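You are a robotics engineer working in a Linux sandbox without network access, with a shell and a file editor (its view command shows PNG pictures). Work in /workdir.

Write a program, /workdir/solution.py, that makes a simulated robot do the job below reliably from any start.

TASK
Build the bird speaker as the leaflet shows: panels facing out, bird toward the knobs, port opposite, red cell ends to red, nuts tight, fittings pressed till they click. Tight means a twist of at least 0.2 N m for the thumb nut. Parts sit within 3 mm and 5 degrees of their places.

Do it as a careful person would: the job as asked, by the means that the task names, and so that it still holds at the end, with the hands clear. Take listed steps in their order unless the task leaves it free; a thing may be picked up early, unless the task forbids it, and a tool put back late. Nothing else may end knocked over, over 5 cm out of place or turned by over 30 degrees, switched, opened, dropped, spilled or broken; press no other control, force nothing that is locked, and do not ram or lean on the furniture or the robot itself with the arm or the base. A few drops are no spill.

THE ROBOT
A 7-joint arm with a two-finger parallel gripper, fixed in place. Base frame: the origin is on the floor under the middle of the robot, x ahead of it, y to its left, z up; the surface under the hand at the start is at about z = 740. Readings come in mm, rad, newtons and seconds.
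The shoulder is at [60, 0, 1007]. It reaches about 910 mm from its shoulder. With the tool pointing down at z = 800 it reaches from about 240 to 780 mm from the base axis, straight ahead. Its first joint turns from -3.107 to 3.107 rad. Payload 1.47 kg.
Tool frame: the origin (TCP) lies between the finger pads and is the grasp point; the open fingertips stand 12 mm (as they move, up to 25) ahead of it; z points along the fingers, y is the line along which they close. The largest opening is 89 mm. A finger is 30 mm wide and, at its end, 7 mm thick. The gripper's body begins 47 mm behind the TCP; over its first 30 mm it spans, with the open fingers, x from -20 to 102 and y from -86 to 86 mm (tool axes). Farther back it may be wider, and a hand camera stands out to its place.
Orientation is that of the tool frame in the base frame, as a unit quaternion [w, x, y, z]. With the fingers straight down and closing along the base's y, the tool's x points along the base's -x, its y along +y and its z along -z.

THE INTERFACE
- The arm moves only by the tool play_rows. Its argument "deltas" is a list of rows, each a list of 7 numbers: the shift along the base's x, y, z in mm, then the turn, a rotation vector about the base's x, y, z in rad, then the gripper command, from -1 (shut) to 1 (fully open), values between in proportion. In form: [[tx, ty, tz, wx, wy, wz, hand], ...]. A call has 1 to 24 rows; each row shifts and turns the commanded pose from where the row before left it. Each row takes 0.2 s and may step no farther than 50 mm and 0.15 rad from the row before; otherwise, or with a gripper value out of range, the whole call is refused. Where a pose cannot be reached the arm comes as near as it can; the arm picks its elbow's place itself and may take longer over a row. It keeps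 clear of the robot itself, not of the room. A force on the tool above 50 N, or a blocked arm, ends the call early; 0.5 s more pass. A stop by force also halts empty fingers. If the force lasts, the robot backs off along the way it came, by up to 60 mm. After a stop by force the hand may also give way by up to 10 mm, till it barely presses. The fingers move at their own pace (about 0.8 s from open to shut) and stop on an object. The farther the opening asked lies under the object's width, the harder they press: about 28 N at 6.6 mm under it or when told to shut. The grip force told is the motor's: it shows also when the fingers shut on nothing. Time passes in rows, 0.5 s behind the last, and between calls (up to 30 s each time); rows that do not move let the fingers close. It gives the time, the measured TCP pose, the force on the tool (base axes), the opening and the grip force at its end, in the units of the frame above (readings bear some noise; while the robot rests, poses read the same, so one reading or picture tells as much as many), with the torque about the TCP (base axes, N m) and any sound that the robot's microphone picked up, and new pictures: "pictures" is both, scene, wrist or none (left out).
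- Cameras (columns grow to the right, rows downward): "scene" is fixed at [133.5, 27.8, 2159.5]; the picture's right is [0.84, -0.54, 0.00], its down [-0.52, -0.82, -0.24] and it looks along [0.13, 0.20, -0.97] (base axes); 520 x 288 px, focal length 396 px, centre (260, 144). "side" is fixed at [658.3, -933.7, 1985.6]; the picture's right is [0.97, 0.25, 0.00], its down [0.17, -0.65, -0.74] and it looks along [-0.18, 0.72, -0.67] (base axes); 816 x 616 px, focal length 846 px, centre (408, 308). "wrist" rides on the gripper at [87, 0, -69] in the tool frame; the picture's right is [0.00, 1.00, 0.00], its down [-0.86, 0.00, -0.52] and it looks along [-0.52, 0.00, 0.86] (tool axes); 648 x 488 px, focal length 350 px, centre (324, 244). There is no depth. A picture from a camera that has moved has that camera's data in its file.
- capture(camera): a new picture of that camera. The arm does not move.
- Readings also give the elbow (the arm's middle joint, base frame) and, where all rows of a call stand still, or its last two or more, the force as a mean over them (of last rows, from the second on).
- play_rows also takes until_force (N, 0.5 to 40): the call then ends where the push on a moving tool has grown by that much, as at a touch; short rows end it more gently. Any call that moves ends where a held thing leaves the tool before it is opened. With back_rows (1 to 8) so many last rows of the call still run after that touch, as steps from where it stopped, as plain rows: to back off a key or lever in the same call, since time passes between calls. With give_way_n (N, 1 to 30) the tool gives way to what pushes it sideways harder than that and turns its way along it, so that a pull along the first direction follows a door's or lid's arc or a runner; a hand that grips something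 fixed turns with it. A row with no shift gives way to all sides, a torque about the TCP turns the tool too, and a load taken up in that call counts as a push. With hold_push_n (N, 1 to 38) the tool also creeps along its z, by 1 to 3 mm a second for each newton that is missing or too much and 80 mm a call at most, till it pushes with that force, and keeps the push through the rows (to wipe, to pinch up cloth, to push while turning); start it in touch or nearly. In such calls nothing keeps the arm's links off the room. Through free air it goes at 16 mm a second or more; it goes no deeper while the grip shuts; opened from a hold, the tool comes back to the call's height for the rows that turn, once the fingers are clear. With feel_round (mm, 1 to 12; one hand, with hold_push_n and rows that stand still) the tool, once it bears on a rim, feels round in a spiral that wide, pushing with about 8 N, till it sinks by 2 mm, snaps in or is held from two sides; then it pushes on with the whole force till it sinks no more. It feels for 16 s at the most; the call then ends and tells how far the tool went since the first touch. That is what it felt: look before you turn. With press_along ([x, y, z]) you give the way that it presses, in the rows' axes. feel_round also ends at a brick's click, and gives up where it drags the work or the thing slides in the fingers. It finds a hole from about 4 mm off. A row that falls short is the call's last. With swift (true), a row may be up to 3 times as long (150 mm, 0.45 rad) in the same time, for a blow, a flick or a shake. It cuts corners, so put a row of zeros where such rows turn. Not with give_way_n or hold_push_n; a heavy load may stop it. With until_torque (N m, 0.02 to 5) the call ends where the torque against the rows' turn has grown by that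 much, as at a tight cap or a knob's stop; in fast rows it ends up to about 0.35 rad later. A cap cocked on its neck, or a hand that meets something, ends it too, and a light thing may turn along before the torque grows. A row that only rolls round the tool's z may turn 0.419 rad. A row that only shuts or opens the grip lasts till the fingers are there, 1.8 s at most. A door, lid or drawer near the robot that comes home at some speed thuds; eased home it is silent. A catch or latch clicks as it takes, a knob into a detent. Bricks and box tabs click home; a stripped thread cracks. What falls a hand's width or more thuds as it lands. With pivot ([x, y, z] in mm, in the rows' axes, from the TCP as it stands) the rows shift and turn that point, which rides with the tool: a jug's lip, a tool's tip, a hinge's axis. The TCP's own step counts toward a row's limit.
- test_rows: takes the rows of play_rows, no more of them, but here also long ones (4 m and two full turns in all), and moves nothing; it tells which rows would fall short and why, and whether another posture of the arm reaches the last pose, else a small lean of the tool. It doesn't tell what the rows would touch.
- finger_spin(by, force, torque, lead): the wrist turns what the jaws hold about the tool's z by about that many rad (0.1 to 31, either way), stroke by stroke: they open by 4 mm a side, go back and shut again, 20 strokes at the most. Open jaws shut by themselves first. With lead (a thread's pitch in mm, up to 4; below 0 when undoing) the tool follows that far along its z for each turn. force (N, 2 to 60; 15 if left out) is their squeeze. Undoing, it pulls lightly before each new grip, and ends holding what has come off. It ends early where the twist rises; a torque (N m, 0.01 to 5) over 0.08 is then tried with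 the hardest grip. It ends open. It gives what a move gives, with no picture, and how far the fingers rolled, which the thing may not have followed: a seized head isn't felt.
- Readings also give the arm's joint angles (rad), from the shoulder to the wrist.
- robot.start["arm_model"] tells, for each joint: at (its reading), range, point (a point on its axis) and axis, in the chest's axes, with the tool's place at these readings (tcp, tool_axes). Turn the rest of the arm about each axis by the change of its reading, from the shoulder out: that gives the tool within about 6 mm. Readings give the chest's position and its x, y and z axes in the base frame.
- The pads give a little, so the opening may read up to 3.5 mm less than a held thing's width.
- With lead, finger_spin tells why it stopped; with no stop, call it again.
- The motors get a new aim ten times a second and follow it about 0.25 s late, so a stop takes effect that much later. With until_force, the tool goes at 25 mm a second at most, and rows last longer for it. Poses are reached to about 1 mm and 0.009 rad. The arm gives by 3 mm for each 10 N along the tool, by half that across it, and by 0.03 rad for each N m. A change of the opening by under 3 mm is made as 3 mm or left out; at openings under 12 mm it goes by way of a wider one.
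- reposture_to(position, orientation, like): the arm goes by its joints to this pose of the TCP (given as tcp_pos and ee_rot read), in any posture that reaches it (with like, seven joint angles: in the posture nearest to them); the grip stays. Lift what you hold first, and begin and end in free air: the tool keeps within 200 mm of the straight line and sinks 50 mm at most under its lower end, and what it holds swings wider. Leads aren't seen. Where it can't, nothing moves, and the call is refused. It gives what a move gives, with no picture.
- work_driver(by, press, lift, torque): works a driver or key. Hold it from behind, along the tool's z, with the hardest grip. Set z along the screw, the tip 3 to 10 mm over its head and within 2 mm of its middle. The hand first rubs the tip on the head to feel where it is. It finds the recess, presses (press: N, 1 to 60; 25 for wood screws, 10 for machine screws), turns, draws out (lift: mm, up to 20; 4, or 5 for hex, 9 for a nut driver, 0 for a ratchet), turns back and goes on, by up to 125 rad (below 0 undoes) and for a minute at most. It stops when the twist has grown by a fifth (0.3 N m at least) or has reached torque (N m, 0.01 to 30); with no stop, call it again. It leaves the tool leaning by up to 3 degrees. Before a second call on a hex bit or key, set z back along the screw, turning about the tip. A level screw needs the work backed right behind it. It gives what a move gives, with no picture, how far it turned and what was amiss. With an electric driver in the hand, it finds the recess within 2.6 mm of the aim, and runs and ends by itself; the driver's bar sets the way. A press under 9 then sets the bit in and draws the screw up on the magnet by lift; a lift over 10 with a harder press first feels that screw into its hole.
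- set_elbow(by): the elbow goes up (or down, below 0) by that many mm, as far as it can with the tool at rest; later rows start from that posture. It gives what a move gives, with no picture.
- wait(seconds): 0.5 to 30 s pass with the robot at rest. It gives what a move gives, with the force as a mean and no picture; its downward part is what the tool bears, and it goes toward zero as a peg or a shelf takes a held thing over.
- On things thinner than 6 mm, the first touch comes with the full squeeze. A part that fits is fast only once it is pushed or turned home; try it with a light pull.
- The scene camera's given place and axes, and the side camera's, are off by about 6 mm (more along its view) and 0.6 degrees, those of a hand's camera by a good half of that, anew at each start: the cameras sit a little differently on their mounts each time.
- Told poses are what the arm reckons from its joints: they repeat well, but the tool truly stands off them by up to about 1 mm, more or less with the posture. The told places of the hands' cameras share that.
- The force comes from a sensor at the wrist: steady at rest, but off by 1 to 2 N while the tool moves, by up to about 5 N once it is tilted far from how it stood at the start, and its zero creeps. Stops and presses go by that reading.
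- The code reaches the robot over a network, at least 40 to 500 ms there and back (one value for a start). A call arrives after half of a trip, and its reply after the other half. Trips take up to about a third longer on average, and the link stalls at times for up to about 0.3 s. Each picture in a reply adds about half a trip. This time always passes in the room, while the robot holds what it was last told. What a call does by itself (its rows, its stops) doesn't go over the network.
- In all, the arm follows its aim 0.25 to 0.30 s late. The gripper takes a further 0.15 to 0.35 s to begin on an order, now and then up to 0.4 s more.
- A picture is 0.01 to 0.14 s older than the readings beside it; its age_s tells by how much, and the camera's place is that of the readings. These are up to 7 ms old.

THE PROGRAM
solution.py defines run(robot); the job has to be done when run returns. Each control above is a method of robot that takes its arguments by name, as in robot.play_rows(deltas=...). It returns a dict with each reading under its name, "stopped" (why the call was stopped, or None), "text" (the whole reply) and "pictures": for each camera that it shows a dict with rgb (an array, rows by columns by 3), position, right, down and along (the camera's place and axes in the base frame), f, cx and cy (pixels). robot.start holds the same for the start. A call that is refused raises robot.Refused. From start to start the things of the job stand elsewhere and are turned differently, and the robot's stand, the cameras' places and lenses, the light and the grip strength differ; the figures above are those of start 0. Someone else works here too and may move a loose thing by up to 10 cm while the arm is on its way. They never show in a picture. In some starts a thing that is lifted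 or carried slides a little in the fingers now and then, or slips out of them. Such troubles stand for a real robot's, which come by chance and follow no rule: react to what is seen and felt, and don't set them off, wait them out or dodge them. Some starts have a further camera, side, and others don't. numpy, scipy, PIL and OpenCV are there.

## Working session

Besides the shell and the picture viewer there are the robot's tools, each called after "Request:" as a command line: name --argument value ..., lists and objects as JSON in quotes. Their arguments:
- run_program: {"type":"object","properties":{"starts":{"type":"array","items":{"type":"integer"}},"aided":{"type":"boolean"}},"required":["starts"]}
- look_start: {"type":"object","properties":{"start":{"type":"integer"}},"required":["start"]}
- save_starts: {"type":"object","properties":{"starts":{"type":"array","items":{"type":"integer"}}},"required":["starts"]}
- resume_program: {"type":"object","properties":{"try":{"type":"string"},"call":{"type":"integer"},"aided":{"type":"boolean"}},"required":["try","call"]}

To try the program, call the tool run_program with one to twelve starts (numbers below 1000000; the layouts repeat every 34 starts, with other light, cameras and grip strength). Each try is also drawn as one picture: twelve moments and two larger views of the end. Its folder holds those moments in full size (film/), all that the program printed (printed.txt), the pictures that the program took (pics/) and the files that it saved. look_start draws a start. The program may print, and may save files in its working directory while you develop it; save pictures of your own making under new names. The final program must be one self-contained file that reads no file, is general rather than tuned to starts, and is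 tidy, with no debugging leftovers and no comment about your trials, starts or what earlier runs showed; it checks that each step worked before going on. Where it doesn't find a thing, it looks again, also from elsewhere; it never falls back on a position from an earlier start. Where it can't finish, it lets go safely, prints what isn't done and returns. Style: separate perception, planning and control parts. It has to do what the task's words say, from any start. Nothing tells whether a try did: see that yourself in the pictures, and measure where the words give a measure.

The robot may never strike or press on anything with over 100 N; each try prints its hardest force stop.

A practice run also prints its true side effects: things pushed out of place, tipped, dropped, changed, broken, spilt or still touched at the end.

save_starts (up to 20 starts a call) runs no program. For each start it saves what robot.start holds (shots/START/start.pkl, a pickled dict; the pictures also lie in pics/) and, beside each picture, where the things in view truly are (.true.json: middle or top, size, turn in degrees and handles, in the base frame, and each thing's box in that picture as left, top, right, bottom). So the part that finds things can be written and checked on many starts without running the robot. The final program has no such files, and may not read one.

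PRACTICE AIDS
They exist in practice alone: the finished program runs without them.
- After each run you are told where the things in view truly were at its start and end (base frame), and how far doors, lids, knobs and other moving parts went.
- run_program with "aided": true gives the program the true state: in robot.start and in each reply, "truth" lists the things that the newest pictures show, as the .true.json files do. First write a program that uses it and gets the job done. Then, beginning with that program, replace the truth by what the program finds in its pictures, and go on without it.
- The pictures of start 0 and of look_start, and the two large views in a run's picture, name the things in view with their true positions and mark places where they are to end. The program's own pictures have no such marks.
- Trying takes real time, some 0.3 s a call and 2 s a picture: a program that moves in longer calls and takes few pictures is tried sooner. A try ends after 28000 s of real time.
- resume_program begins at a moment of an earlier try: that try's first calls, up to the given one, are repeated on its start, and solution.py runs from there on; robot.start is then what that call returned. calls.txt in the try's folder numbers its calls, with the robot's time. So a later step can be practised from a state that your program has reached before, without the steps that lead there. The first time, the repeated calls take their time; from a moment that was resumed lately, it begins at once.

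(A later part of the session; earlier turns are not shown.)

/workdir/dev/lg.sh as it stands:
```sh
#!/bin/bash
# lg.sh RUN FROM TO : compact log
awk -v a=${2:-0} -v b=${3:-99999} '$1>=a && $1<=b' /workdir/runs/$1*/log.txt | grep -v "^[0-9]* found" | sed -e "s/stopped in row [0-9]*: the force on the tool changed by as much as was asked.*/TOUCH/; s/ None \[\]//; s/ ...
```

Request:
resume_program --try "021_start0" --call 221

```text
start 0: the program ran to its end; ended at 837 s after 172 calls; force stops 0; side effects: none; picture: runs/034_start0/film.png
truly, at the start (base frame, mm): speaker plinth middle [351.0, 387.0, 809.0], turned 163.0 degrees; corner post middle [12.0, 581.0, 796.0], turned -45.0 degrees; corner post middle [91.0, 584.0, 796.0], turned -154.0 degrees; corner post middle [152.0, 522.0, 796.0], turned 104.0 degrees; corner post middle [140.0, 454.0, 796.0], turned -45.0 degrees; bird panel middle [104.0, 631.0, 793.0], turned -45.0 degrees; port panel middle [193.0, 550.0, 793.0], turned -45.0 degrees; rosette panel middle [167.0, 695.0, 793.0], turned -45.0 degrees; rosette panel middle [252.0, 610.0, 793.0], turned -45.0 degrees; top board middle [599.0, 236.0, 761.0], turned -52.0 degrees; small loudspeaker middle [700.0, 169.0, 764.0], turned -52.0 degrees; brass grille middle [643.0, 122.0, 752.0], turned -52.0 degrees; amplifier card middle [484.0, 200.0, 771.0], turned -52.0 degrees; battery cell middle [548.0, 144.0, 755.0], turned -52.0 degrees; wooden knob middle [594.0, 75.0, 754.0], turned -52.0 degrees; battery cell middle [521.0, 123.0, 755.0], turned -52.0 degrees
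truly, at the end (base frame, mm): speaker plinth middle [351.0, 387.0, 809.0], turned 163.0 degrees; corner post middle [414.0, 402.0, 809.0], turned 164.0 degrees; corner post middle [382.0, 295.0, 809.0], turned 73.0 degrees; corner post middle [274.0, 327.0, 809.0], turned -17.0 degrees; corner post middle [306.0, 434.0, 809.0], turned -107.0 degrees; bird panel middle [103.0, 630.0, 793.0], turned -45.0 degrees; port panel middle [696.0, -24.0, 746.0], turned -92.0 degrees; rosette panel middle [167.0, 694.0, 793.0], turned -45.0 degrees; rosette panel middle [252.0, 610.0, 793.0], turned -45.0 degrees; top board middle [599.0, 236.0, 761.0], turned -52.0 degrees; small loudspeaker middle [700.0, 169.0, 764.0], turned -52.0 degrees; brass grille middle [643.0, 122.0, 752.0], turned -52.0 degrees; amplifier card middle [354.0, 400.0, 791.0], turned 164.0 degrees; battery cell middle [336.0, 335.0, 776.0], turned 164.0 degrees; wooden knob middle [593.0, 75.0, 754.0], turned -52.0 degrees; battery cell middle [344.0, 365.0, 777.0], turned 163.0 degrees
Setback: the fingers missed the panel.
Setback: the fingers missed the panel.
Setback: the fingers missed the panel.
port False
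built 7
```

```bash
cd /workdir; W=170 dev/lg.sh 034 250 | grep -v "^[0-9]* \(panel\|fallen\)" | head -90
```

```text
250 search panel 1.23 [661.6 -14.5 749.3] 89.55
250 search panel 1.15 [661.6 -14.5 749.3] 89.55
250 LIES port [661.58 -14.48 749.26] [-0.01 -0.01 1. ] [-1. 0.02 -0.01]
250 prise 5.23 (0 7 78 np.float64(1.38) 0.1)
251 spot 0.80 0.88 [-0.1 -0.7 -0.1 | -7 3 7]
255 landed [-0.0 -1.3 1.8 | 8 2 4] [-0.4 0.5 3.2]
256 wedge 77.80 78.80 1.60 [0.3 0.5 4.5]
257 wedge 73.80 74.00 0.90 [-0.9 0.5 1.4]
258 wedge 69.80 70.40 1.20 [-0.2 0.7 3.3]
259 wedge 65.80 64.40 5.90 [-1.7 0.7 6.9]
260 wedge 61.80 59.60 2.60 [-1.6 0.2 3.4]
261 wedge 57.80 58.30 0.80 [-0.6 0.4 3.2]
262 wedge 53.80 54.70 1.20 [0.8 0.1 2.5]
263 wedge 49.80 50.40 0.00 [-1.1 0.2 1.4]
264 wedge 45.80 45.50 0.10 [-0.2 0.5 -0.1]
265 wedge 41.80 41.60 0.20 [-0.1 0.4 0. ]
266 wedge 37.80 37.60 0.20 [-0.7 0.5 2.3]
267 wedge 33.80 34.40 0.40 [0.5 0. 2.7]
268 wedge 29.80 29.50 0.50 [0.4 0.2 1.4]
269 wedge 25.80 25.90 1.20 [0.2 0.3 2.3]
270 wedge 21.80 22.00 0.20 [0.3 0.1 2.1]
271 wedge 17.80 18.40 0.50 [0.2 1. 2.5]
272 pinched 0.00 21.90 [-0.1 0.2 -0.1]
274 swing 0.00 20.40 [-0.2 0.4 -0.2] False
275 swing 0.00 20.10 [-0.2 0.2 -0.3] False
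276 swing 0.00 19.80 [ 0. 0.1 -0.3] False
277 swing 0.00 19.60 [ 0. 0. -0.4] False
278 swing 0.00 19.80 [-0.2 0.4 -0.5] False
279 swing 0.00 19.60 [ 0.1 0.4 -0.5] False
280 swing 0.00 20.50 [ 0. 0.5 -0.4] False
281 swing 0.00 20.60 [ 0. 0.4 -0.3] False
282 swing 0.00 20.10 [-0.1 0.3 -0.4] False
283 swing 0.00 19.90 [ 0. 0.4 -0.4] False
284 swing 0.00 21.30 [ 0. 0.2 -0.2] False
285 swing 0.00 19.70 [-0.1 0.1 -0.3] False
286 swing 0.00 20.20 [-0.1 0.3 0. ] False
287 swing 0.00 20.00 [-0.1 0.4 -0.2] False
288 swing 0.00 20.50 [-0.1 0.1 -0.4] False
289 swing 0.00 20.20 [-0.1 0.6 -0.4] False
290 swing 0.00 19.80 [-0.1 0.2 -0.4] False
291 swing 0.00 19.70 [ 0. 0.4 -0.4] False
292 swing 0.00 19.90 [ 0.1 0.7 -0.5] False
293 swing 0.00 20.80 [-0.2 0.2 -0.3] False
294 swing 0.00 20.30 [0.1 0.4 0. ] False
295 grip 0.00 20.50 [0. 0.5 0. ] [0.0 0.0 0.0 | -0 0 -0]
296 SETBACK the fingers missed the panel [708.81 -15.3 748.97]
300 search panel 1.04 [710.1 -15.9 750.3] 90.30
300 search panel 0.99 [710. -15.8 749.8] 89.75
300 spot 0.73 0.96 [-0.3 -0.3 0.0 | -0 0 0]
305 search panel 1.05 [709.2 -15.5 749.2] 89.33
305 search panel 0.98 [709.2 -15.5 749.1] 90.74
305 prise 8.00 None
305 prise 4.35 (3 7 78 np.float64(1.38) 0.1)
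306 spot 0.78 0.79 [-0.5 -0.2 0.2 | -5 2 8]
311 landed [0.3 -0.0 0.5 | -5 1 3] [-0.2 0.1 0.9]
312 wedge 77.10 77.60 1.80 [-0.3 -1.1 2.5]
313 wedge 73.10 74.00 0.70 [ 0.3 -0.1 1.8]
314 wedge 69.10 68.40 1.90 [-0.6 0.9 4.1]
315 wedge 65.10 66.40 0.00 [-0.3 -0.2 -0.2]
316 wedge 61.10 61.60 1.00 [ 0. -0.6 2. ]
317 wedge 57.10 57.60 0.30 [-0.1 -0.1 1.5]
318 wedge 53.10 53.30 1.10 [ 0.2 -0.7 2.3]
319 wedge 49.10 49.10 0.10 [0.4 0.2 1.6]
320 wedge 45.10 45.50 0.60 [ 0. -0.6 1.8]
321 wedge 41.10 41.60 0.40 [ 0.4 -0.1 1.3]
322 wedge 37.10 37.60 0.70 [ 0.3 -0.5 1.5]
323 wedge 33.10 32.80 0.10 [0.3 0.9 2.7]
324 wedge 29.10 29.20 0.40 [ 0.4 -0.4 2.8]
325 wedge 25.10 25.20 0.00 [-0.1 0. 4.2]
326 wedge 21.10 21.20 0.20 [ 0.7 -0.2 4.1]
327 wedge 17.10 17.60 0.90 [-0.6 -1.1 4.8]
328 pinched 0.00 22.50 [0. 0.2 4.6]
330 swing 0.00 23.40 [0. 0. 0.2] False
331 swing 0.00 23.00 [ 0.1 -0.1 -0.1] False
332 swing 0.00 23.10 [-0.1 0.2 0.1] False
333 swing 0.00 22.80 [0.1 0.1 0.1] False
334 swing 0.00 22.60 [ 0.1 0.1 -0.1] False
335 swing 0.00 22.80 [-0.1 -0.2 0. ] False
336 swing 0.00 23.00 [0.3 0.2 0.2] False
337 swing 0.00 22.50 [ 0.1 -0.1 0.1] False
338 swing 0.00 22.60 [-0.1 0.3 -0.2] False
339 swing 0.00 22.50 [ 0.6 0.2 -0.1] False
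340 swing 0.00 22.60 [0.4 0.3 0.4] False
341 swing 0.00 22.60 [ 0. -0.1 0.1] False
342 swing 0.00 22.50 [ 0.1 0.2 -0.1] False
343 swing 0.00 22.40 [-0.1 0. -0.1] False
344 swing 0.00 22.50 [0.2 0.1 0.1] False
345 swing 0.00 22.90 [0. 0.1 0.1] False
346 swing 0.00 22.10 [0.1 0.2 0. ] False
347 swing 0.00 22.80 [0.1 0.3 0.1] False
```

```bash
cd /workdir; wc -l src/*.py; ls dev; cat dev/build.py; cat dev/wrap.py
```

```text
   244 src/a_geometry.py
   476 src/b_parts.py
   200 src/c_fit.py
   230 src/d_search.py
   302 src/e_scene.py
   299 src/f_plan.py
   175 src/g_arm.py
   166 src/h_look.py
   509 src/i_job.py
  2601 total
build.py
core.py
e1.py
e2.py
e3.py
e4.py
e5.py
ed.py
lg.sh
m_parts.py
m_plinth.py
m_plinth2.py
mk4.sh
mo.py
mont.py
mounts.pkl
mounts2.pkl
mv.py
om.py
ov.py
pa.py
pf.py
plan_all.py
pv.py
rect.py
rp.sh
sl.py
src_v1
src_v2
src_v3
src_v4
t1.py
t10.py
t2.py
t3.py
t4.py
t5.py
t6.py
t7.py
t8.py
t9.py
top.py
tr.sh
tt.py
wrap.py
x1.py
x2.py
x3.py
x4.py
x5.py
x6.py
x7.py
x8.py
xlib.py
import sys,glob,pickle,base64,argparse
a=argparse.ArgumentParser(); a.add_argument('--run'); a.add_argument('--step',type=int); a.add_argument('--stop',type=int,default=99); a.add_argument('--extra'); a=a.parse_args()
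s=''.join(open(f).read() for f in sorted(glob.glob('/workdir/src/[a-y]_*.py')))+open('/workdir/dev/wrap.py').read()
st=''
if a.run:
    S=[x for x in pickle.load(open(glob.glob(f'/workdir/runs/{a.run}*/states.pkl')[0],'rb')) if x['built']==a.step][0]
    st=base64.b64encode(pickle.dumps(S)).decode(); print('resume at call',S['call'])
s+=f'\nSTATE={st!r}\nSTOP={a.stop}\n'
if a.extra: s+=open(a.extra).read()
open('/workdir/solution.py','w').write(s); compile(s,'s','exec')


# ---- development harness ----
import pickle, base64, traceback
np.set_printoptions(suppress=True, linewidth=250, precision=2)
_log = open("log.txt", "w"); _n = [0]; _k = [0]
_KINDS = {k.name: k for k in (PLINTH, LEAFLET, CASE_TRAY, FITTINGS_TRAY, CELL, CARD, POST, PANEL, BOARD, NUT, SPEAKER, GRILLE, KNOB)}
def _fmt(a):
    if isinstance(a, (float, np.floating)): return "%.2f" % a
    if isinstance(a, np.ndarray) and a.shape == (6,): return "[%.1f %.1f %.1f | %.0f %.0f %.0f]" % (*a[:3], *(1000 * a[3:]))
    return str(a).replace("\n", " ")
def note(*a): print(_n[0], *map(_fmt, a), file=_log, flush=True)
def show(name, views, items, crop=True):
    for view in views:
        s = 2
        im = cv2.resize(view.rgb, None, fx=s, fy=s, interpolation=cv2.INTER_CUBIC)
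        for shape, frame in items:
            P, T = visible_edges(view, shape, frame, [o for o in items if o[1] is not frame])
            for u, v in (view.project(carry(frame, P)) + .5) * s - .5: im[int(round(v)):int(round(v)) + 2, int(round(u)):int(round(u)) + 2] = (0, 255, 0)
        _k[0] += 1
        cv2.imwrite("o_%04d_%03d_%s.jpg" % (view.call, _k[0], name), im[..., ::-1], [1, 85])
_vi = View.__init__
def _vinit(self, picture, opening, mount): _vi(self, picture, opening, mount); self.rgb = picture["rgb"]; self.call = _n[0]
View.__init__ = _vinit
_tr = open("trace.txt", "w")
def trace(*a): print(_n[0], *map(_fmt, a), file=_tr, flush=True)
def state(b, name, target):
    arm = b.arm
    note(name, twist_of(inverse(target.frame) @ arm.tool @ b.hold.held), np.round(arm.force, 1), "c%d" % arm.clicks, "w%.1f" % arm.opening,
         *[line[:60].replace("stopped in row", "row") for line in arm.reply["text"].split("\n") if not re.match(r"(t:|tcp_pos|ee_rot|force|mean force|moment|width|grip_force|joint|elbow|chest|strokes)", line)])
def _state(b):
    th = lambda t: t and dict(kind=t.kind.name, frame=t.frame, face=t.face, carving=t.carving)
    s = b.scene
    return dict(call=_n[0], mount=b.arm.mount, offsets=b.arm.offsets, hand=b.arm.hand, aim=b.arm.aim, tare=b.arm.tare, bench=s.bench, plinth=th(s.plinth), leaflet=th(s.leaflet),
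                loose=[th(t) for t in s.loose], trays=[th(t) for t in s.trays.values()], built=20 - len(s.to_do))
_states = []
def checkpoint(b, step):
    _states.append(pickle.loads(pickle.dumps(_state(b)))); pickle.dump(_states, open("states.pkl", "wb"))
    note("=====", 20 - len(b.scene.to_do), step.name, "t", b.arm.reply["t"])
    if 20 - len(b.scene.to_do) >= STOP: raise SystemExit
def _restore(b, st):
    th = lambda d: d and Thing(**dict(d, kind=_KINDS[d["kind"]]))
    s = b.scene; _n[0] = st["call"]
    b.arm.mount[:] = st["mount"]; b.arm.offsets = list(st["offsets"]); b.arm.hand = st["hand"]; b.arm.aim = st["aim"]; b.arm.tare = st.get("tare", np.zeros(3))
    s.bench = st["bench"]; s.plinth = th(st["plinth"]); s.leaflet = th(st["leaflet"])
    s.loose = [th(d) for d in st["loose"]]
    for k, d in zip((FITTINGS_TRAY, CASE_TRAY), st["trays"]): s.trays[k] = Thing(k, max(either_way(d["frame"]), key=lambda f: f[:2, 1] @ f[:2, 3]))
    for step in s.to_do[:st["built"]]: s.build(step)
class _Robot:
    def __init__(self, robot): self._r = robot; self.start = robot.start; self.Refused = robot.Refused; self.calls = open("replies.txt", "w"); self.pics = {}
    def __getattr__(self, name):
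        def call(**k):
            _n[0] += 1
            o = getattr(self._r, name)(**k)
            p = (o.get("pictures") or {}).get("wrist")
            if p: self.pics[_n[0]] = o["width"]; pickle.dump(self.pics, open("widths.pkl", "wb"))
            rows = k.pop("deltas", None)
            print(_n[0], name, k, "" if rows is None else "%d rows %s hand %.2f" % (len(rows), np.sum(rows, 0)[:6], rows[-1][6]), "->", o["text"].replace("\n", " | ")[:900],
                  *([[(t["name"][:9], *t.get("centre", ()), t.get("yaw"), t.get("tilt")) for t in o["truth"]]] if o.get("truth") else []), file=self.calls, flush=True)
            return o
        return call
def run(robot):
    if STATE and not robot.start.get("pictures"): robot.start["pictures"] = robot.capture(camera="wrist")["pictures"]
    b = Builder(_Robot(robot))
    if STATE: _restore(b, pickle.loads(base64.b64decode(STATE)))
    try: b.run()
    except SystemExit: pass
    except Exception: note(traceback.format_exc()); print(traceback.format_exc()[-160:])
    print("built", 20 - len(b.scene.to_do))
```

```bash
cd /workdir; cat src/i_job.py
```

```text
# =============================================================================
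# Control: the job
# =============================================================================

NUT_TWIST = 0.3     # N m; tight is 0.2
FIRM_PUSH = 43.0    # N
SEATED = 3.5        # mm; a part that seems higher over its seat is not down
TRIES = 12          # at a step
AIMS = 2            # at the seat, before the part is put down and taken anew


@dataclass
class Target:
    host: Thing         # the plinth or a tray
    seat: np.ndarray
    mouth: float
    catch: float = 0.0

    @property
    def frame(self):
        return self.host.frame @ self.seat


class Builder(Lookout):
    """Takes the parts one by one and puts them in their places."""

    def __init__(self, robot):
        super().__init__(robot)
        self.spoilt = []    # grips that met an obstacle in this step
        self.fast_at = 0    # the count of clicks when the part was taken
        self.tight = False

    @property
    def fast(self):
        return self.tight or self.arm.clicks > self.fast_at

    def spot(self, part, tool, opening):
        """Looks at a part from just above the tool's pose. Tells whether it lies as was thought."""
        arm, before = self.arm, part.frame
        arm.set_hand(opening)
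        self.travel(climb(tool, part.top + 25 - lowest(tool, []))[-1], look=True)
        if not self.scene.refit(part, [arm.view], fit_close if part.kind is PANEL else fit_standing):
            raise Setback(f"the {part.kind.name} is not where it was seen", before[:3, 3])
        return distance(part.frame, before) < 6 and angle_between(part.frame, before) < 0.15

    def grasp(self, part, grip):
        """Comes down round a part and shuts the fingers. Gives the part's pose in the hand."""
        arm = self.arm
        tool = grip.taking(part.frame)
        arm.settle(climb(tool, part.top + 3 - lowest(tool, []))[-1], within=0.8)
        arm.zero()
        if arm.feel([tool], 6, stride=3):
            arm.settle(tool, within=0.7)
        elif arm.tool[2, 3] > tool[2, 3] + 2.5:
            self.spoilt.append(grip)
            raise Setback(f"something is in the way of the {part.kind.name}", part.frame[:3, 3])
        arm.open_to(0)
        return self.check_grip(part, grip, tool)

    def grasp_relief(self, part, grip):
        """Sets the fingertips on a panel's face and draws them along it, up to the relief."""
        arm = self.arm
        tool = grip.taking(part.frame)
        arm.move([tool @ pose(-20 * Z)])
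        arm.settle(tool @ pose(-6 * Z), within=0.8)
        arm.zero()
        arm.feel([tool @ pose(10 * Z)], 3, stride=1)
        arm.play([arm.aim] * 2)
        tips = arm.tool @ pose((finger_length(arm.opening) - 0.3 * norm(arm.force)) * Z)
        for opening, asked in ((grip.width + 4, grip.width + 4), (grip.width, grip.width - 3)):
            arm.set_hand(asked)
            arm.play([tips @ pose(-finger_length(opening) * Z)] * 3)
        return self.check_grip(part, grip, arm.tool)

    def check_grip(self, part, grip, tool):
        """Gives the part's pose in the hand, if the fingers have shut on it."""
        arm = self.arm
        error = twist_of(inverse(tool) @ arm.tool)
        note("grip", arm.opening, arm.reply["grip_force"], arm.force, error)
        if abs(arm.opening - grip.width) > 1.3:
            self.spoilt += [grip] if part.fallen else []
            arm.open_to(grip.coming)
            if part.kind in PARTS:
                self.scene.lose(part)
            raise Setback(f"the fingers missed the {part.kind.name}", part.frame[:3, 3])
        return pose((-error[0], 0, -error[2]), (0, -error[4], 0)) @ inverse(grip.tool)

    def lift(self, part, grip, held):
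        arm = self.arm
        self.hold = Hold(part, grip, held)
        self.scene.loose.remove(part)
        arm.feel([shifted(arm.aim, 15 * Z)], 25)
        self.fast_at = arm.clicks
        self.check_hold()

    def fetch(self, part, goals, grips):
        """Takes a part so that it can be brought to one of the goals; gives that goal."""
        scene = self.scene
        if part.kind is PANEL and not part.fallen:
            self.face_panel(part)
        for _ in range(3):
            plan = plan_transfer(part.kind, part.frame, goals, scene.obstacles(without=part), scene.bench, grips)
            if plan is None:
                raise Setback(f"no grip takes the {part.kind.name} to its place", part.frame[:3, 3])
            note("plan", plan.cost, plan.grip.cost, plan.grip.tip, np.arccos(-plan.grip.tool[2, 2]))
            if self.spot(part, plan.grip.taking(part.frame), plan.grip.coming):
                break
        self.lift(part, plan.grip, (self.grasp_relief if plan.grip.light else self.grasp)(part, plan.grip))
        return plan.goal

    def prise_up(self, panel, prise):
        """Pinches an edge of a lying panel and swings it up."""
        arm = self.arm
        self.spoilt.append(prise)
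        tool, opening = prise.arrival(panel.frame)
        if not self.spot(panel, tool @ pose(-25 * Z), opening):
            raise Setback("the panel has moved", panel.middle)
        tool, _ = prise.arrival(panel.frame)
        arm.move([tool @ pose(-25 * Z)])
        arm.settle(tool @ pose(-14 * Z), within=0.6)
        arm.zero()
        arm.feel([tool @ pose(4 * prise.lands * Z)], 4, stride=1.2)
        arm.play([arm.aim] * 2)
        note("landed", twist_of(inverse(tool) @ arm.tool), arm.force)
        if prise.lands:
            arm.wedge()
        arm.open_to(0)
        note("pinched", arm.opening, arm.reply["grip_force"], arm.force); show("pinched", [arm.look()], [])
        rows = arm.rows_through([tool for tool, _ in prise.swing(panel.frame) if tool[2, 3] > arm.tool[2, 3] + 3], 6)
        for row in rows:
            arm.play([row])
            note("  swing", arm.opening, arm.reply["grip_force"], arm.force, arm.hitch)
        show("swung", [arm.look()], [])
        self.lift(panel, prise.grip, self.check_grip(panel, prise.grip, arm.tool))
        self.spoilt.remove(prise)

    def holds(self):
        return -1.2 < self.arm.opening - self.hold.grip.width < 3

    def check_hold(self):
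        if not self.holds():
            raise Setback(f"the {self.hold.part.kind.name} has left the fingers")

    def measure(self, others=()):
        """Measures in the newest picture where the part lies in the hand. Tells whether it shows there."""
        hold = self.hold
        self.check_hold()
        fit = fit_held(self.arm.view, hold.part.kind, hold.held, hold.grip, others)
        note("held", fit.support, twist_of(fit.frame @ hold.grip.tool))
        shows = fit.support > (0.2 if distance(fit.frame, hold.held) < 1 else 0.35)
        if shows:
            hold.held = fit.frame
        return shows

    def sight(self, target):
        """Measures in the newest picture where the part lies in the hand, and where its host is."""
        arm, hold = self.arm, self.hold
        measured = self.measure()
        load = [(hold.part.shape, arm.tool @ hold.held)]
        found = self.scene.follow(target.host, [arm.view], load)
        show("sight", [arm.view], [*load, (target.host.shape, target.host.frame)], False)
        if not measured:
            raise Setback(f"the {hold.part.kind.name} lies oddly in the hand")
        if not found:
            raise Setback(f"the {target.host.kind.name} is not where it was seen")
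        slide = hold.held @ hold.grip.tool
        if norm(slide[:3, 3]) > 3 or norm(turn_of(slide)) > 0.05:
            if plan_goal(self.scene, hold.part.kind, hold.grip, hold.held, [target.frame]) is None:
                raise Setback(f"the {hold.part.kind.name} has slid too far in the fingers")

    def over(self, target, height):
        """The tool's pose with the part at that height above its seat."""
        return shifted(target.frame, height * Z) @ inverse(self.hold.held)

    def height_over(self, target):
        return (self.arm.tool @ self.hold.held)[2, 3] - target.frame[2, 3]

    def aim_at(self, target):
        """Brings the part just over the mouth of its seat. The last stretch is felt, as the part may have sagged."""
        arm = self.arm
        tool = self.over(target, target.mouth + 4)
        self.travel([tool, *self.way_up(tool)][-1], look=True)
        self.sight(target)
        for _ in range(3):
            self.travel(climb(self.over(target, target.mouth + 4), 10)[-1], look=True)
            self.sight(target)
            arm.zero()
            if arm.feel([self.over(target, target.mouth + 2)], 4, stride=3):
                arm.settle(self.over(target, target.mouth + 1.5), self.hold.held[:3, 3])
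                state(self, "aimed", target)
                return
            state(self, "early", target)
        raise Setback(f"something is in the {self.hold.part.kind.name}'s way")

    def sink(self, target):
        """Goes down till the part bears on something; slowly at first and at last."""
        arm, height = self.arm, self.height_over(target)
        levels = [level for count, level in enumerate(np.arange(height - 1.5, -3.1, -1.5)) if count < 4 or level < 12 or count % 3 == 0]
        arm.play([shifted(arm.aim, (level - height) * Z) for level in levels], until_force=5.0)
        state(self, "down", target)
        self.check_hold()
        return self.height_over(target)

    def insert(self, target):
        """Lowers the part into what guides it, and feels about where it catches on an edge."""
        arm, hold, kind = self.arm, self.hold, self.hold.part.kind
        inside = max(target.catch, 1.5)
        for attempt in range(4):
            height = self.sink(target)
            if kind.snug or inside < height < target.mouth - 15:
                arm.press(kind.snug or 10, height)
                state(self, "press", target)
                arm.relax()
            if self.fast:
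                return
            if kind is CARD or self.height_over(target) > inside:
                arm.look()
                self.measure(around(target.frame, self.scene.obstacles(), 200))
                show("stuck", [arm.view], [(kind.shape, arm.tool @ hold.held)])
                state(self, "measured", target)
            height = self.height_over(target)
            if height < inside:
                return
            if attempt == 3 or kind is PANEL and height > target.mouth - 15 > 0 and hold.tries < AIMS:
                break
            if height > target.mouth - 3 and attempt == 1:
                arm.feel_round(2.5)
            else:
                arm.rub(1.0 + 0.3 * attempt, 0.015 + 0.005 * attempt, hold.held[:3, 3])
            state(self, "round", target)
            arm.relax()
        raise Setback(f"the {kind.name} does not go in")

    def press_home(self, target):
        """Presses the part onto its seat, till it clicks or the fingers begin to slide on it."""
        self.arm.press(30 if target.catch else 8, self.height_over(target) + 1.8)
        state(self, "press", target)
        self.arm.relax()

    def thumb_home(self, kind, frame, height):
        """Presses a fitting home with the fingertips, harder than a grip bears."""
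        arm = self.arm
        press = plan_press(self.scene, kind, frame)
        if press is None:
            raise Setback(f"the fingertips cannot get at the {kind.name}")
        tool = frame @ press.tool
        arm.open_to(0)
        self.travel(shifted(tool, (height + 12) * Z))
        arm.settle(shifted(tool, (height + 4) * Z), within=0.6)
        arm.zero()
        arm.feel([shifted(tool, -2 * Z)], 5, stride=1.5)
        note("thumb touch", press.cost, twist_of(inverse(tool) @ arm.tool), arm.force)
        arm.press(FIRM_PUSH, 8)
        note("thumb press", twist_of(inverse(tool) @ arm.tool), arm.force, arm.clicks)
        arm.relax()
        arm.move(climb(arm.aim, 40), stride=15)

    def screw_on(self, frame, left):
        """Spins a nut down what is left of its thread, till it does not yield to the full twist."""
        arm = self.arm
        for _ in range(8):
            rolled, stopped = arm.spin(31, force=15, torque=NUT_TWIST, lead=THREAD_PITCH)
            note("spin", rolled, stopped, carry(inverse(frame), arm.tool[:3, 3]), arm.opening, arm.reply["stopped"])
            if stopped and rolled < 0.3:
                self.tight = True
                return
            left = max(left - rolled * THREAD_PITCH / (2 * np.pi), 0)
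            centre = carry(frame, NUT.grips[0].tool[:3, 3] + (left + 2.5) * Z)
            arm.settle(flat(*centre, yaw_of(arm.tool)) @ DOWNWARD, within=0.5)

    def tighten(self, frame, height):
        """Goes back to a nut that is on its rod, and screws it down."""
        arm = self.arm
        plan = plan_transfer(NUT, frame, [frame], self.scene.obstacles(), self.scene.bench, NUT.grips)
        if plan is None:
            raise Setback("the fingers cannot get at the nut")
        tool = shifted(frame, (height + 2.5) * Z) @ plan.grip.tool
        arm.set_hand(plan.grip.coming)
        self.travel(shifted(tool, 15 * Z))
        if arm.feel([tool], 6, stride=3):
            self.screw_on(frame, height)
        arm.move(climb(arm.aim, 45), stride=15)

    def let_go(self):
        arm, hold = self.arm, self.hold
        arm.relax()
        arm.open_to(max(hold.grip.going, arm.opening))
        self.hold = None
        if abs(arm.tool[2, 1]) > 0.5:   # one finger is under the part
            arm.move([arm.aim @ pose(-25 * Z)], stride=5)
        arm.move(climb(arm.aim, 45), stride=15, look=True)
        return hold.part

    def set_in_slot(self, seat):
        part = self.hold.part
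        tray = self.scene.tray_of(part.kind)
        target = Target(tray, inverse(tray.frame) @ seat, part.kind.slot_depth)
        self.hold.tries, self.hold.slotted = AIMS, self.hold.slotted + 1
        self.aim_at(target)
        self.insert(target)
        self.press_home(target)
        part.frame = self.arm.tool @ self.hold.held
        self.let_go()
        self.scene.loose.append(part)

    def lay_down(self, goal):
        """Lowers the part till it touches, lets go and looks how it has come to lie."""
        arm, hold = self.arm, self.hold
        hold.tries = AIMS
        self.travel(shifted(goal, 30 * Z) @ inverse(hold.held), look=True)
        self.measure()
        tool = goal @ inverse(hold.held)
        arm.settle(shifted(tool, 12 * Z), within=0.8)
        arm.zero()
        arm.feel([shifted(tool, -9 * Z)], 3.5, stride=1.5)
        hold.part.frame = arm.tool @ hold.held
        note("laid", twist_of(inverse(goal) @ hold.part.frame), arm.force)
        self.scene.lose(self.let_go())
        self.inspect(hold.part.middle)

    def put_down(self):
        """Puts the part in the hand down, upright if the grip allows it."""
        scene, hold, kind = self.scene, self.hold, self.hold.part.kind
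        for goals in berths(scene, kind, slots=hold.slotted < 2):
            goal = plan_goal(scene, kind, hold.grip, hold.held, goals)
            if goal is not None:
                return self.set_in_slot(goal) if kind.slots and tilt_of(goal) < UPRIGHT else self.lay_down(goal)
        return self.lay_down(resting_place(scene, kind, self.arm.tool @ hold.held))

    def take_fallen(self, part):
        """Takes up a fallen part. A panel is best taken by its top edge, else by its relief or by any edge."""
        scene, panel = self.scene, part.kind is PANEL
        prise = panel and plan_prise(scene, part, [0], self.spoilt, EASY_PLAN)
        righting = not prise and plan_righting(scene, part, self.spoilt)
        if righting:
            return self.fetch(part, *righting)
        prise = prise or panel and plan_prise(scene, part, range(4), self.spoilt)
        if prise:
            return self.prise_up(part, prise)
        scene.lose(part)
        raise Setback(f"the fallen {part.kind.name} cannot be taken up", part.middle)

    def right_fallen(self):
        """Puts each fallen part down upright; it may have to be taken several times on the way."""
        for _ in range(6):
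            part = max((part for part in self.scene.loose if part.fallen), key=lambda part: part.top, default=None)
            if part is None:
                return
            self.take_fallen(part)
            self.put_down()

    def draw_plinth_closer(self):
        """Slides the plinth toward the robot, by the card's socket, where a nut would be out of reach."""
        arm, scene, plinth = self.arm, self.scene, self.scene.plinth
        goal = plan_plinth_place(scene)
        if goal is None:
            return
        grip = min(PLINTH.grips, key=lambda grip: grip.cost + strain(plinth.frame @ grip.tool) + strain(goal @ grip.tool))
        arm.set_hand(grip.coming)
        self.travel(self.way_up(plinth.frame @ grip.tool)[-1], look=True)
        if not scene.follow(plinth, [arm.view]):
            raise Setback("the plinth is not where it was seen")
        self.grasp(plinth, grip)
        arm.feel([goal @ grip.tool], 20, stride=4)
        plinth.frame = flat(*(arm.tool @ inverse(grip.tool))[:2, 3], scene.bench, yaw_of(arm.tool @ inverse(grip.tool)))
        arm.open_to(grip.coming)
        arm.move(self.way_up(arm.aim), stride=15, look=True)
        if not scene.follow(plinth, [arm.view]):
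            raise Setback("the plinth is not where it was put")

    def choose(self, step, goals):
        """The part for a step and the grips to take it by. A far panel is first parked in an emptied slot."""
        scene, kind = self.scene, step.kind
        self.right_fallen()
        self.seek(kind)
        self.right_fallen()
        if kind is PANEL:
            self.name_panels()
        parts = [part for part in scene.all_of(kind) if part.face == step.face and not part.fallen]
        if not parts:
            raise Setback(f"the {step.name} is not to be seen")
        grips = [grip for grip in kind.grips if grip not in self.spoilt] or kind.grips
        if kind is PANEL:
            part = plan_pick(scene, parts, goals, straight(grips), EASY_PLAN)
            if part:
                return part, straight(grips)
            parking = plan_parking(scene, parts, goals)
            if parking:
                self.set_in_slot(self.fetch(*parking, PANEL.grips))
                return parking[0], straight(grips)
        return plan_pick(scene, parts, goals, grips) or parts[0], grips

    def bring(self, step):
        """Takes a part to its seat, makes it fast as far as the grip allows, and lets go."""
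        arm, scene, hold = self.arm, self.scene, self.hold
        goals = twins(step.kind, scene.plinth.frame @ step.seat)
        goal = plan_goal(scene, step.kind, hold.grip, hold.held, goals) if hold and hold.tries < AIMS else None
        if goal is None:
            if hold:
                self.put_down()
            if abs(arm.swivel) > 1.5:
                self.limber_up()
            part, grips = self.choose(step, goals)
            goal = self.fetch(part, goals, grips)
        self.hold.tries += 1
        target = Target(scene.plinth, inverse(scene.plinth.frame) @ goal, step.mouth, step.catch)
        self.aim_at(target)
        self.insert(target)
        if step.kind is NUT:
            arm.relax()
            self.hold = None
            self.screw_on(target.frame, THREAD)
            arm.move(climb(arm.aim, 45), stride=15, look=True)
        else:
            if not self.fast:
                self.press_home(target)
            self.let_go()

    def find_on_seat(self, step, views=None):
        """The pose of the step's part if it lies on its seat or just over it, else None."""
        scene = self.scene
        place = scene.plinth.frame @ step.seat
        views = views or self.look_round(place[:3, 3], height=min(place[2, 3] - scene.bench, 60))
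        if not scene.follow(scene.plinth, views, [(step.kind.shape, place)]):
            return None
        return scene.fit_on_seat(views, step)

    def fit(self, step):
        """One try at a step. An earlier try may have left the part in the hand, or on its seat."""
        scene, kind = self.scene, step.kind
        limit = step.catch + SEATED
        scene.loose = [part for part in scene.loose if distance(part.frame, scene.plinth.frame @ step.seat) > limit]
        frame = self.find_on_seat(step) if not self.hold and scene.missing(kind) > 0 else None
        if frame is None:
            self.bring(step)
            frame = self.find_on_seat(step, [self.arm.view])
            if frame is None or frame[2, 3] > scene.bench + step.seat[2, 3] + limit:
                frame = self.find_on_seat(step)
        place = scene.plinth.frame @ step.seat
        if frame is None:
            raise Setback(f"the {step.name} is not in its place", place[:3, 3])
        height = max(frame[2, 3] - place[2, 3], 0.0)
        if height > limit:
            scene.loose.append(Thing(kind, frame, step.face))
            raise Setback(f"the {step.name} has not gone down to its seat")
        if step.catch and not self.fast:
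            if kind is NUT:
                self.tighten(place, height)
            else:
                self.thumb_home(kind, place, height)
            if not self.fast:
                raise Setback(f"the {step.name} is not fast")
            if self.find_on_seat(step, [self.arm.look()]) is None and self.find_on_seat(step) is None:
                raise Setback(f"the {step.name} has left its place", place[:3, 3])

    def recover(self, setback):
        """Gets the hand into free air, and brings what is known of the bench up to date."""
        arm, scene, place = self.arm, self.scene, setback.place
        arm.relax()
        if self.hold and not self.holds():
            self.hold.part.frame = arm.tool @ self.hold.held
            scene.lose(self.hold.part)
            place, self.hold = arm.tool[:3, 3], None
        if self.hold and not arm.feel(self.way_up(arm.aim), 7) and self.holds():
            note("jammed", arm.force)
            self.let_go()
        arm.move(self.way_up(arm.aim), stride=10)
        if not scene.plinth or not scene.loose:
            return
        if not self.hold:
            arm.set_hand(FULL_OPENING)
        if place is None:
            views = self.look_round(carry(scene.plinth.frame, (0, -20, 0)), 60)
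            if not scene.follow(scene.plinth, views):
                self.find_plinth()
        elif not self.hold:
            self.inspect(place)

    def persist(self, action, *details):
        """Tries an action till it works. Tells whether it did."""
        self.spoilt, self.fast_at, self.tight, setback = [], self.arm.clicks, False, None
        for _ in range(TRIES):
            try:
                if setback:
                    self.recover(setback)
                action(*details)
                return True
            except Setback as error:
                setback = error
                note("SETBACK", error, error.place)
                print(f"Setback: {error}.")
        return False

    def run(self):
        scene = self.scene
        if scene.plinth or (self.persist(self.survey) and self.persist(self.draw_plinth_closer)):
            while scene.to_do:
                step = scene.to_do[0]
                checkpoint(self, step)
                if not self.persist(self.fit, step):
                    break
                scene.build(step)
        self.arm.move(self.way_up(self.arm.aim))


def run(robot):
    Builder(robot).run()
```

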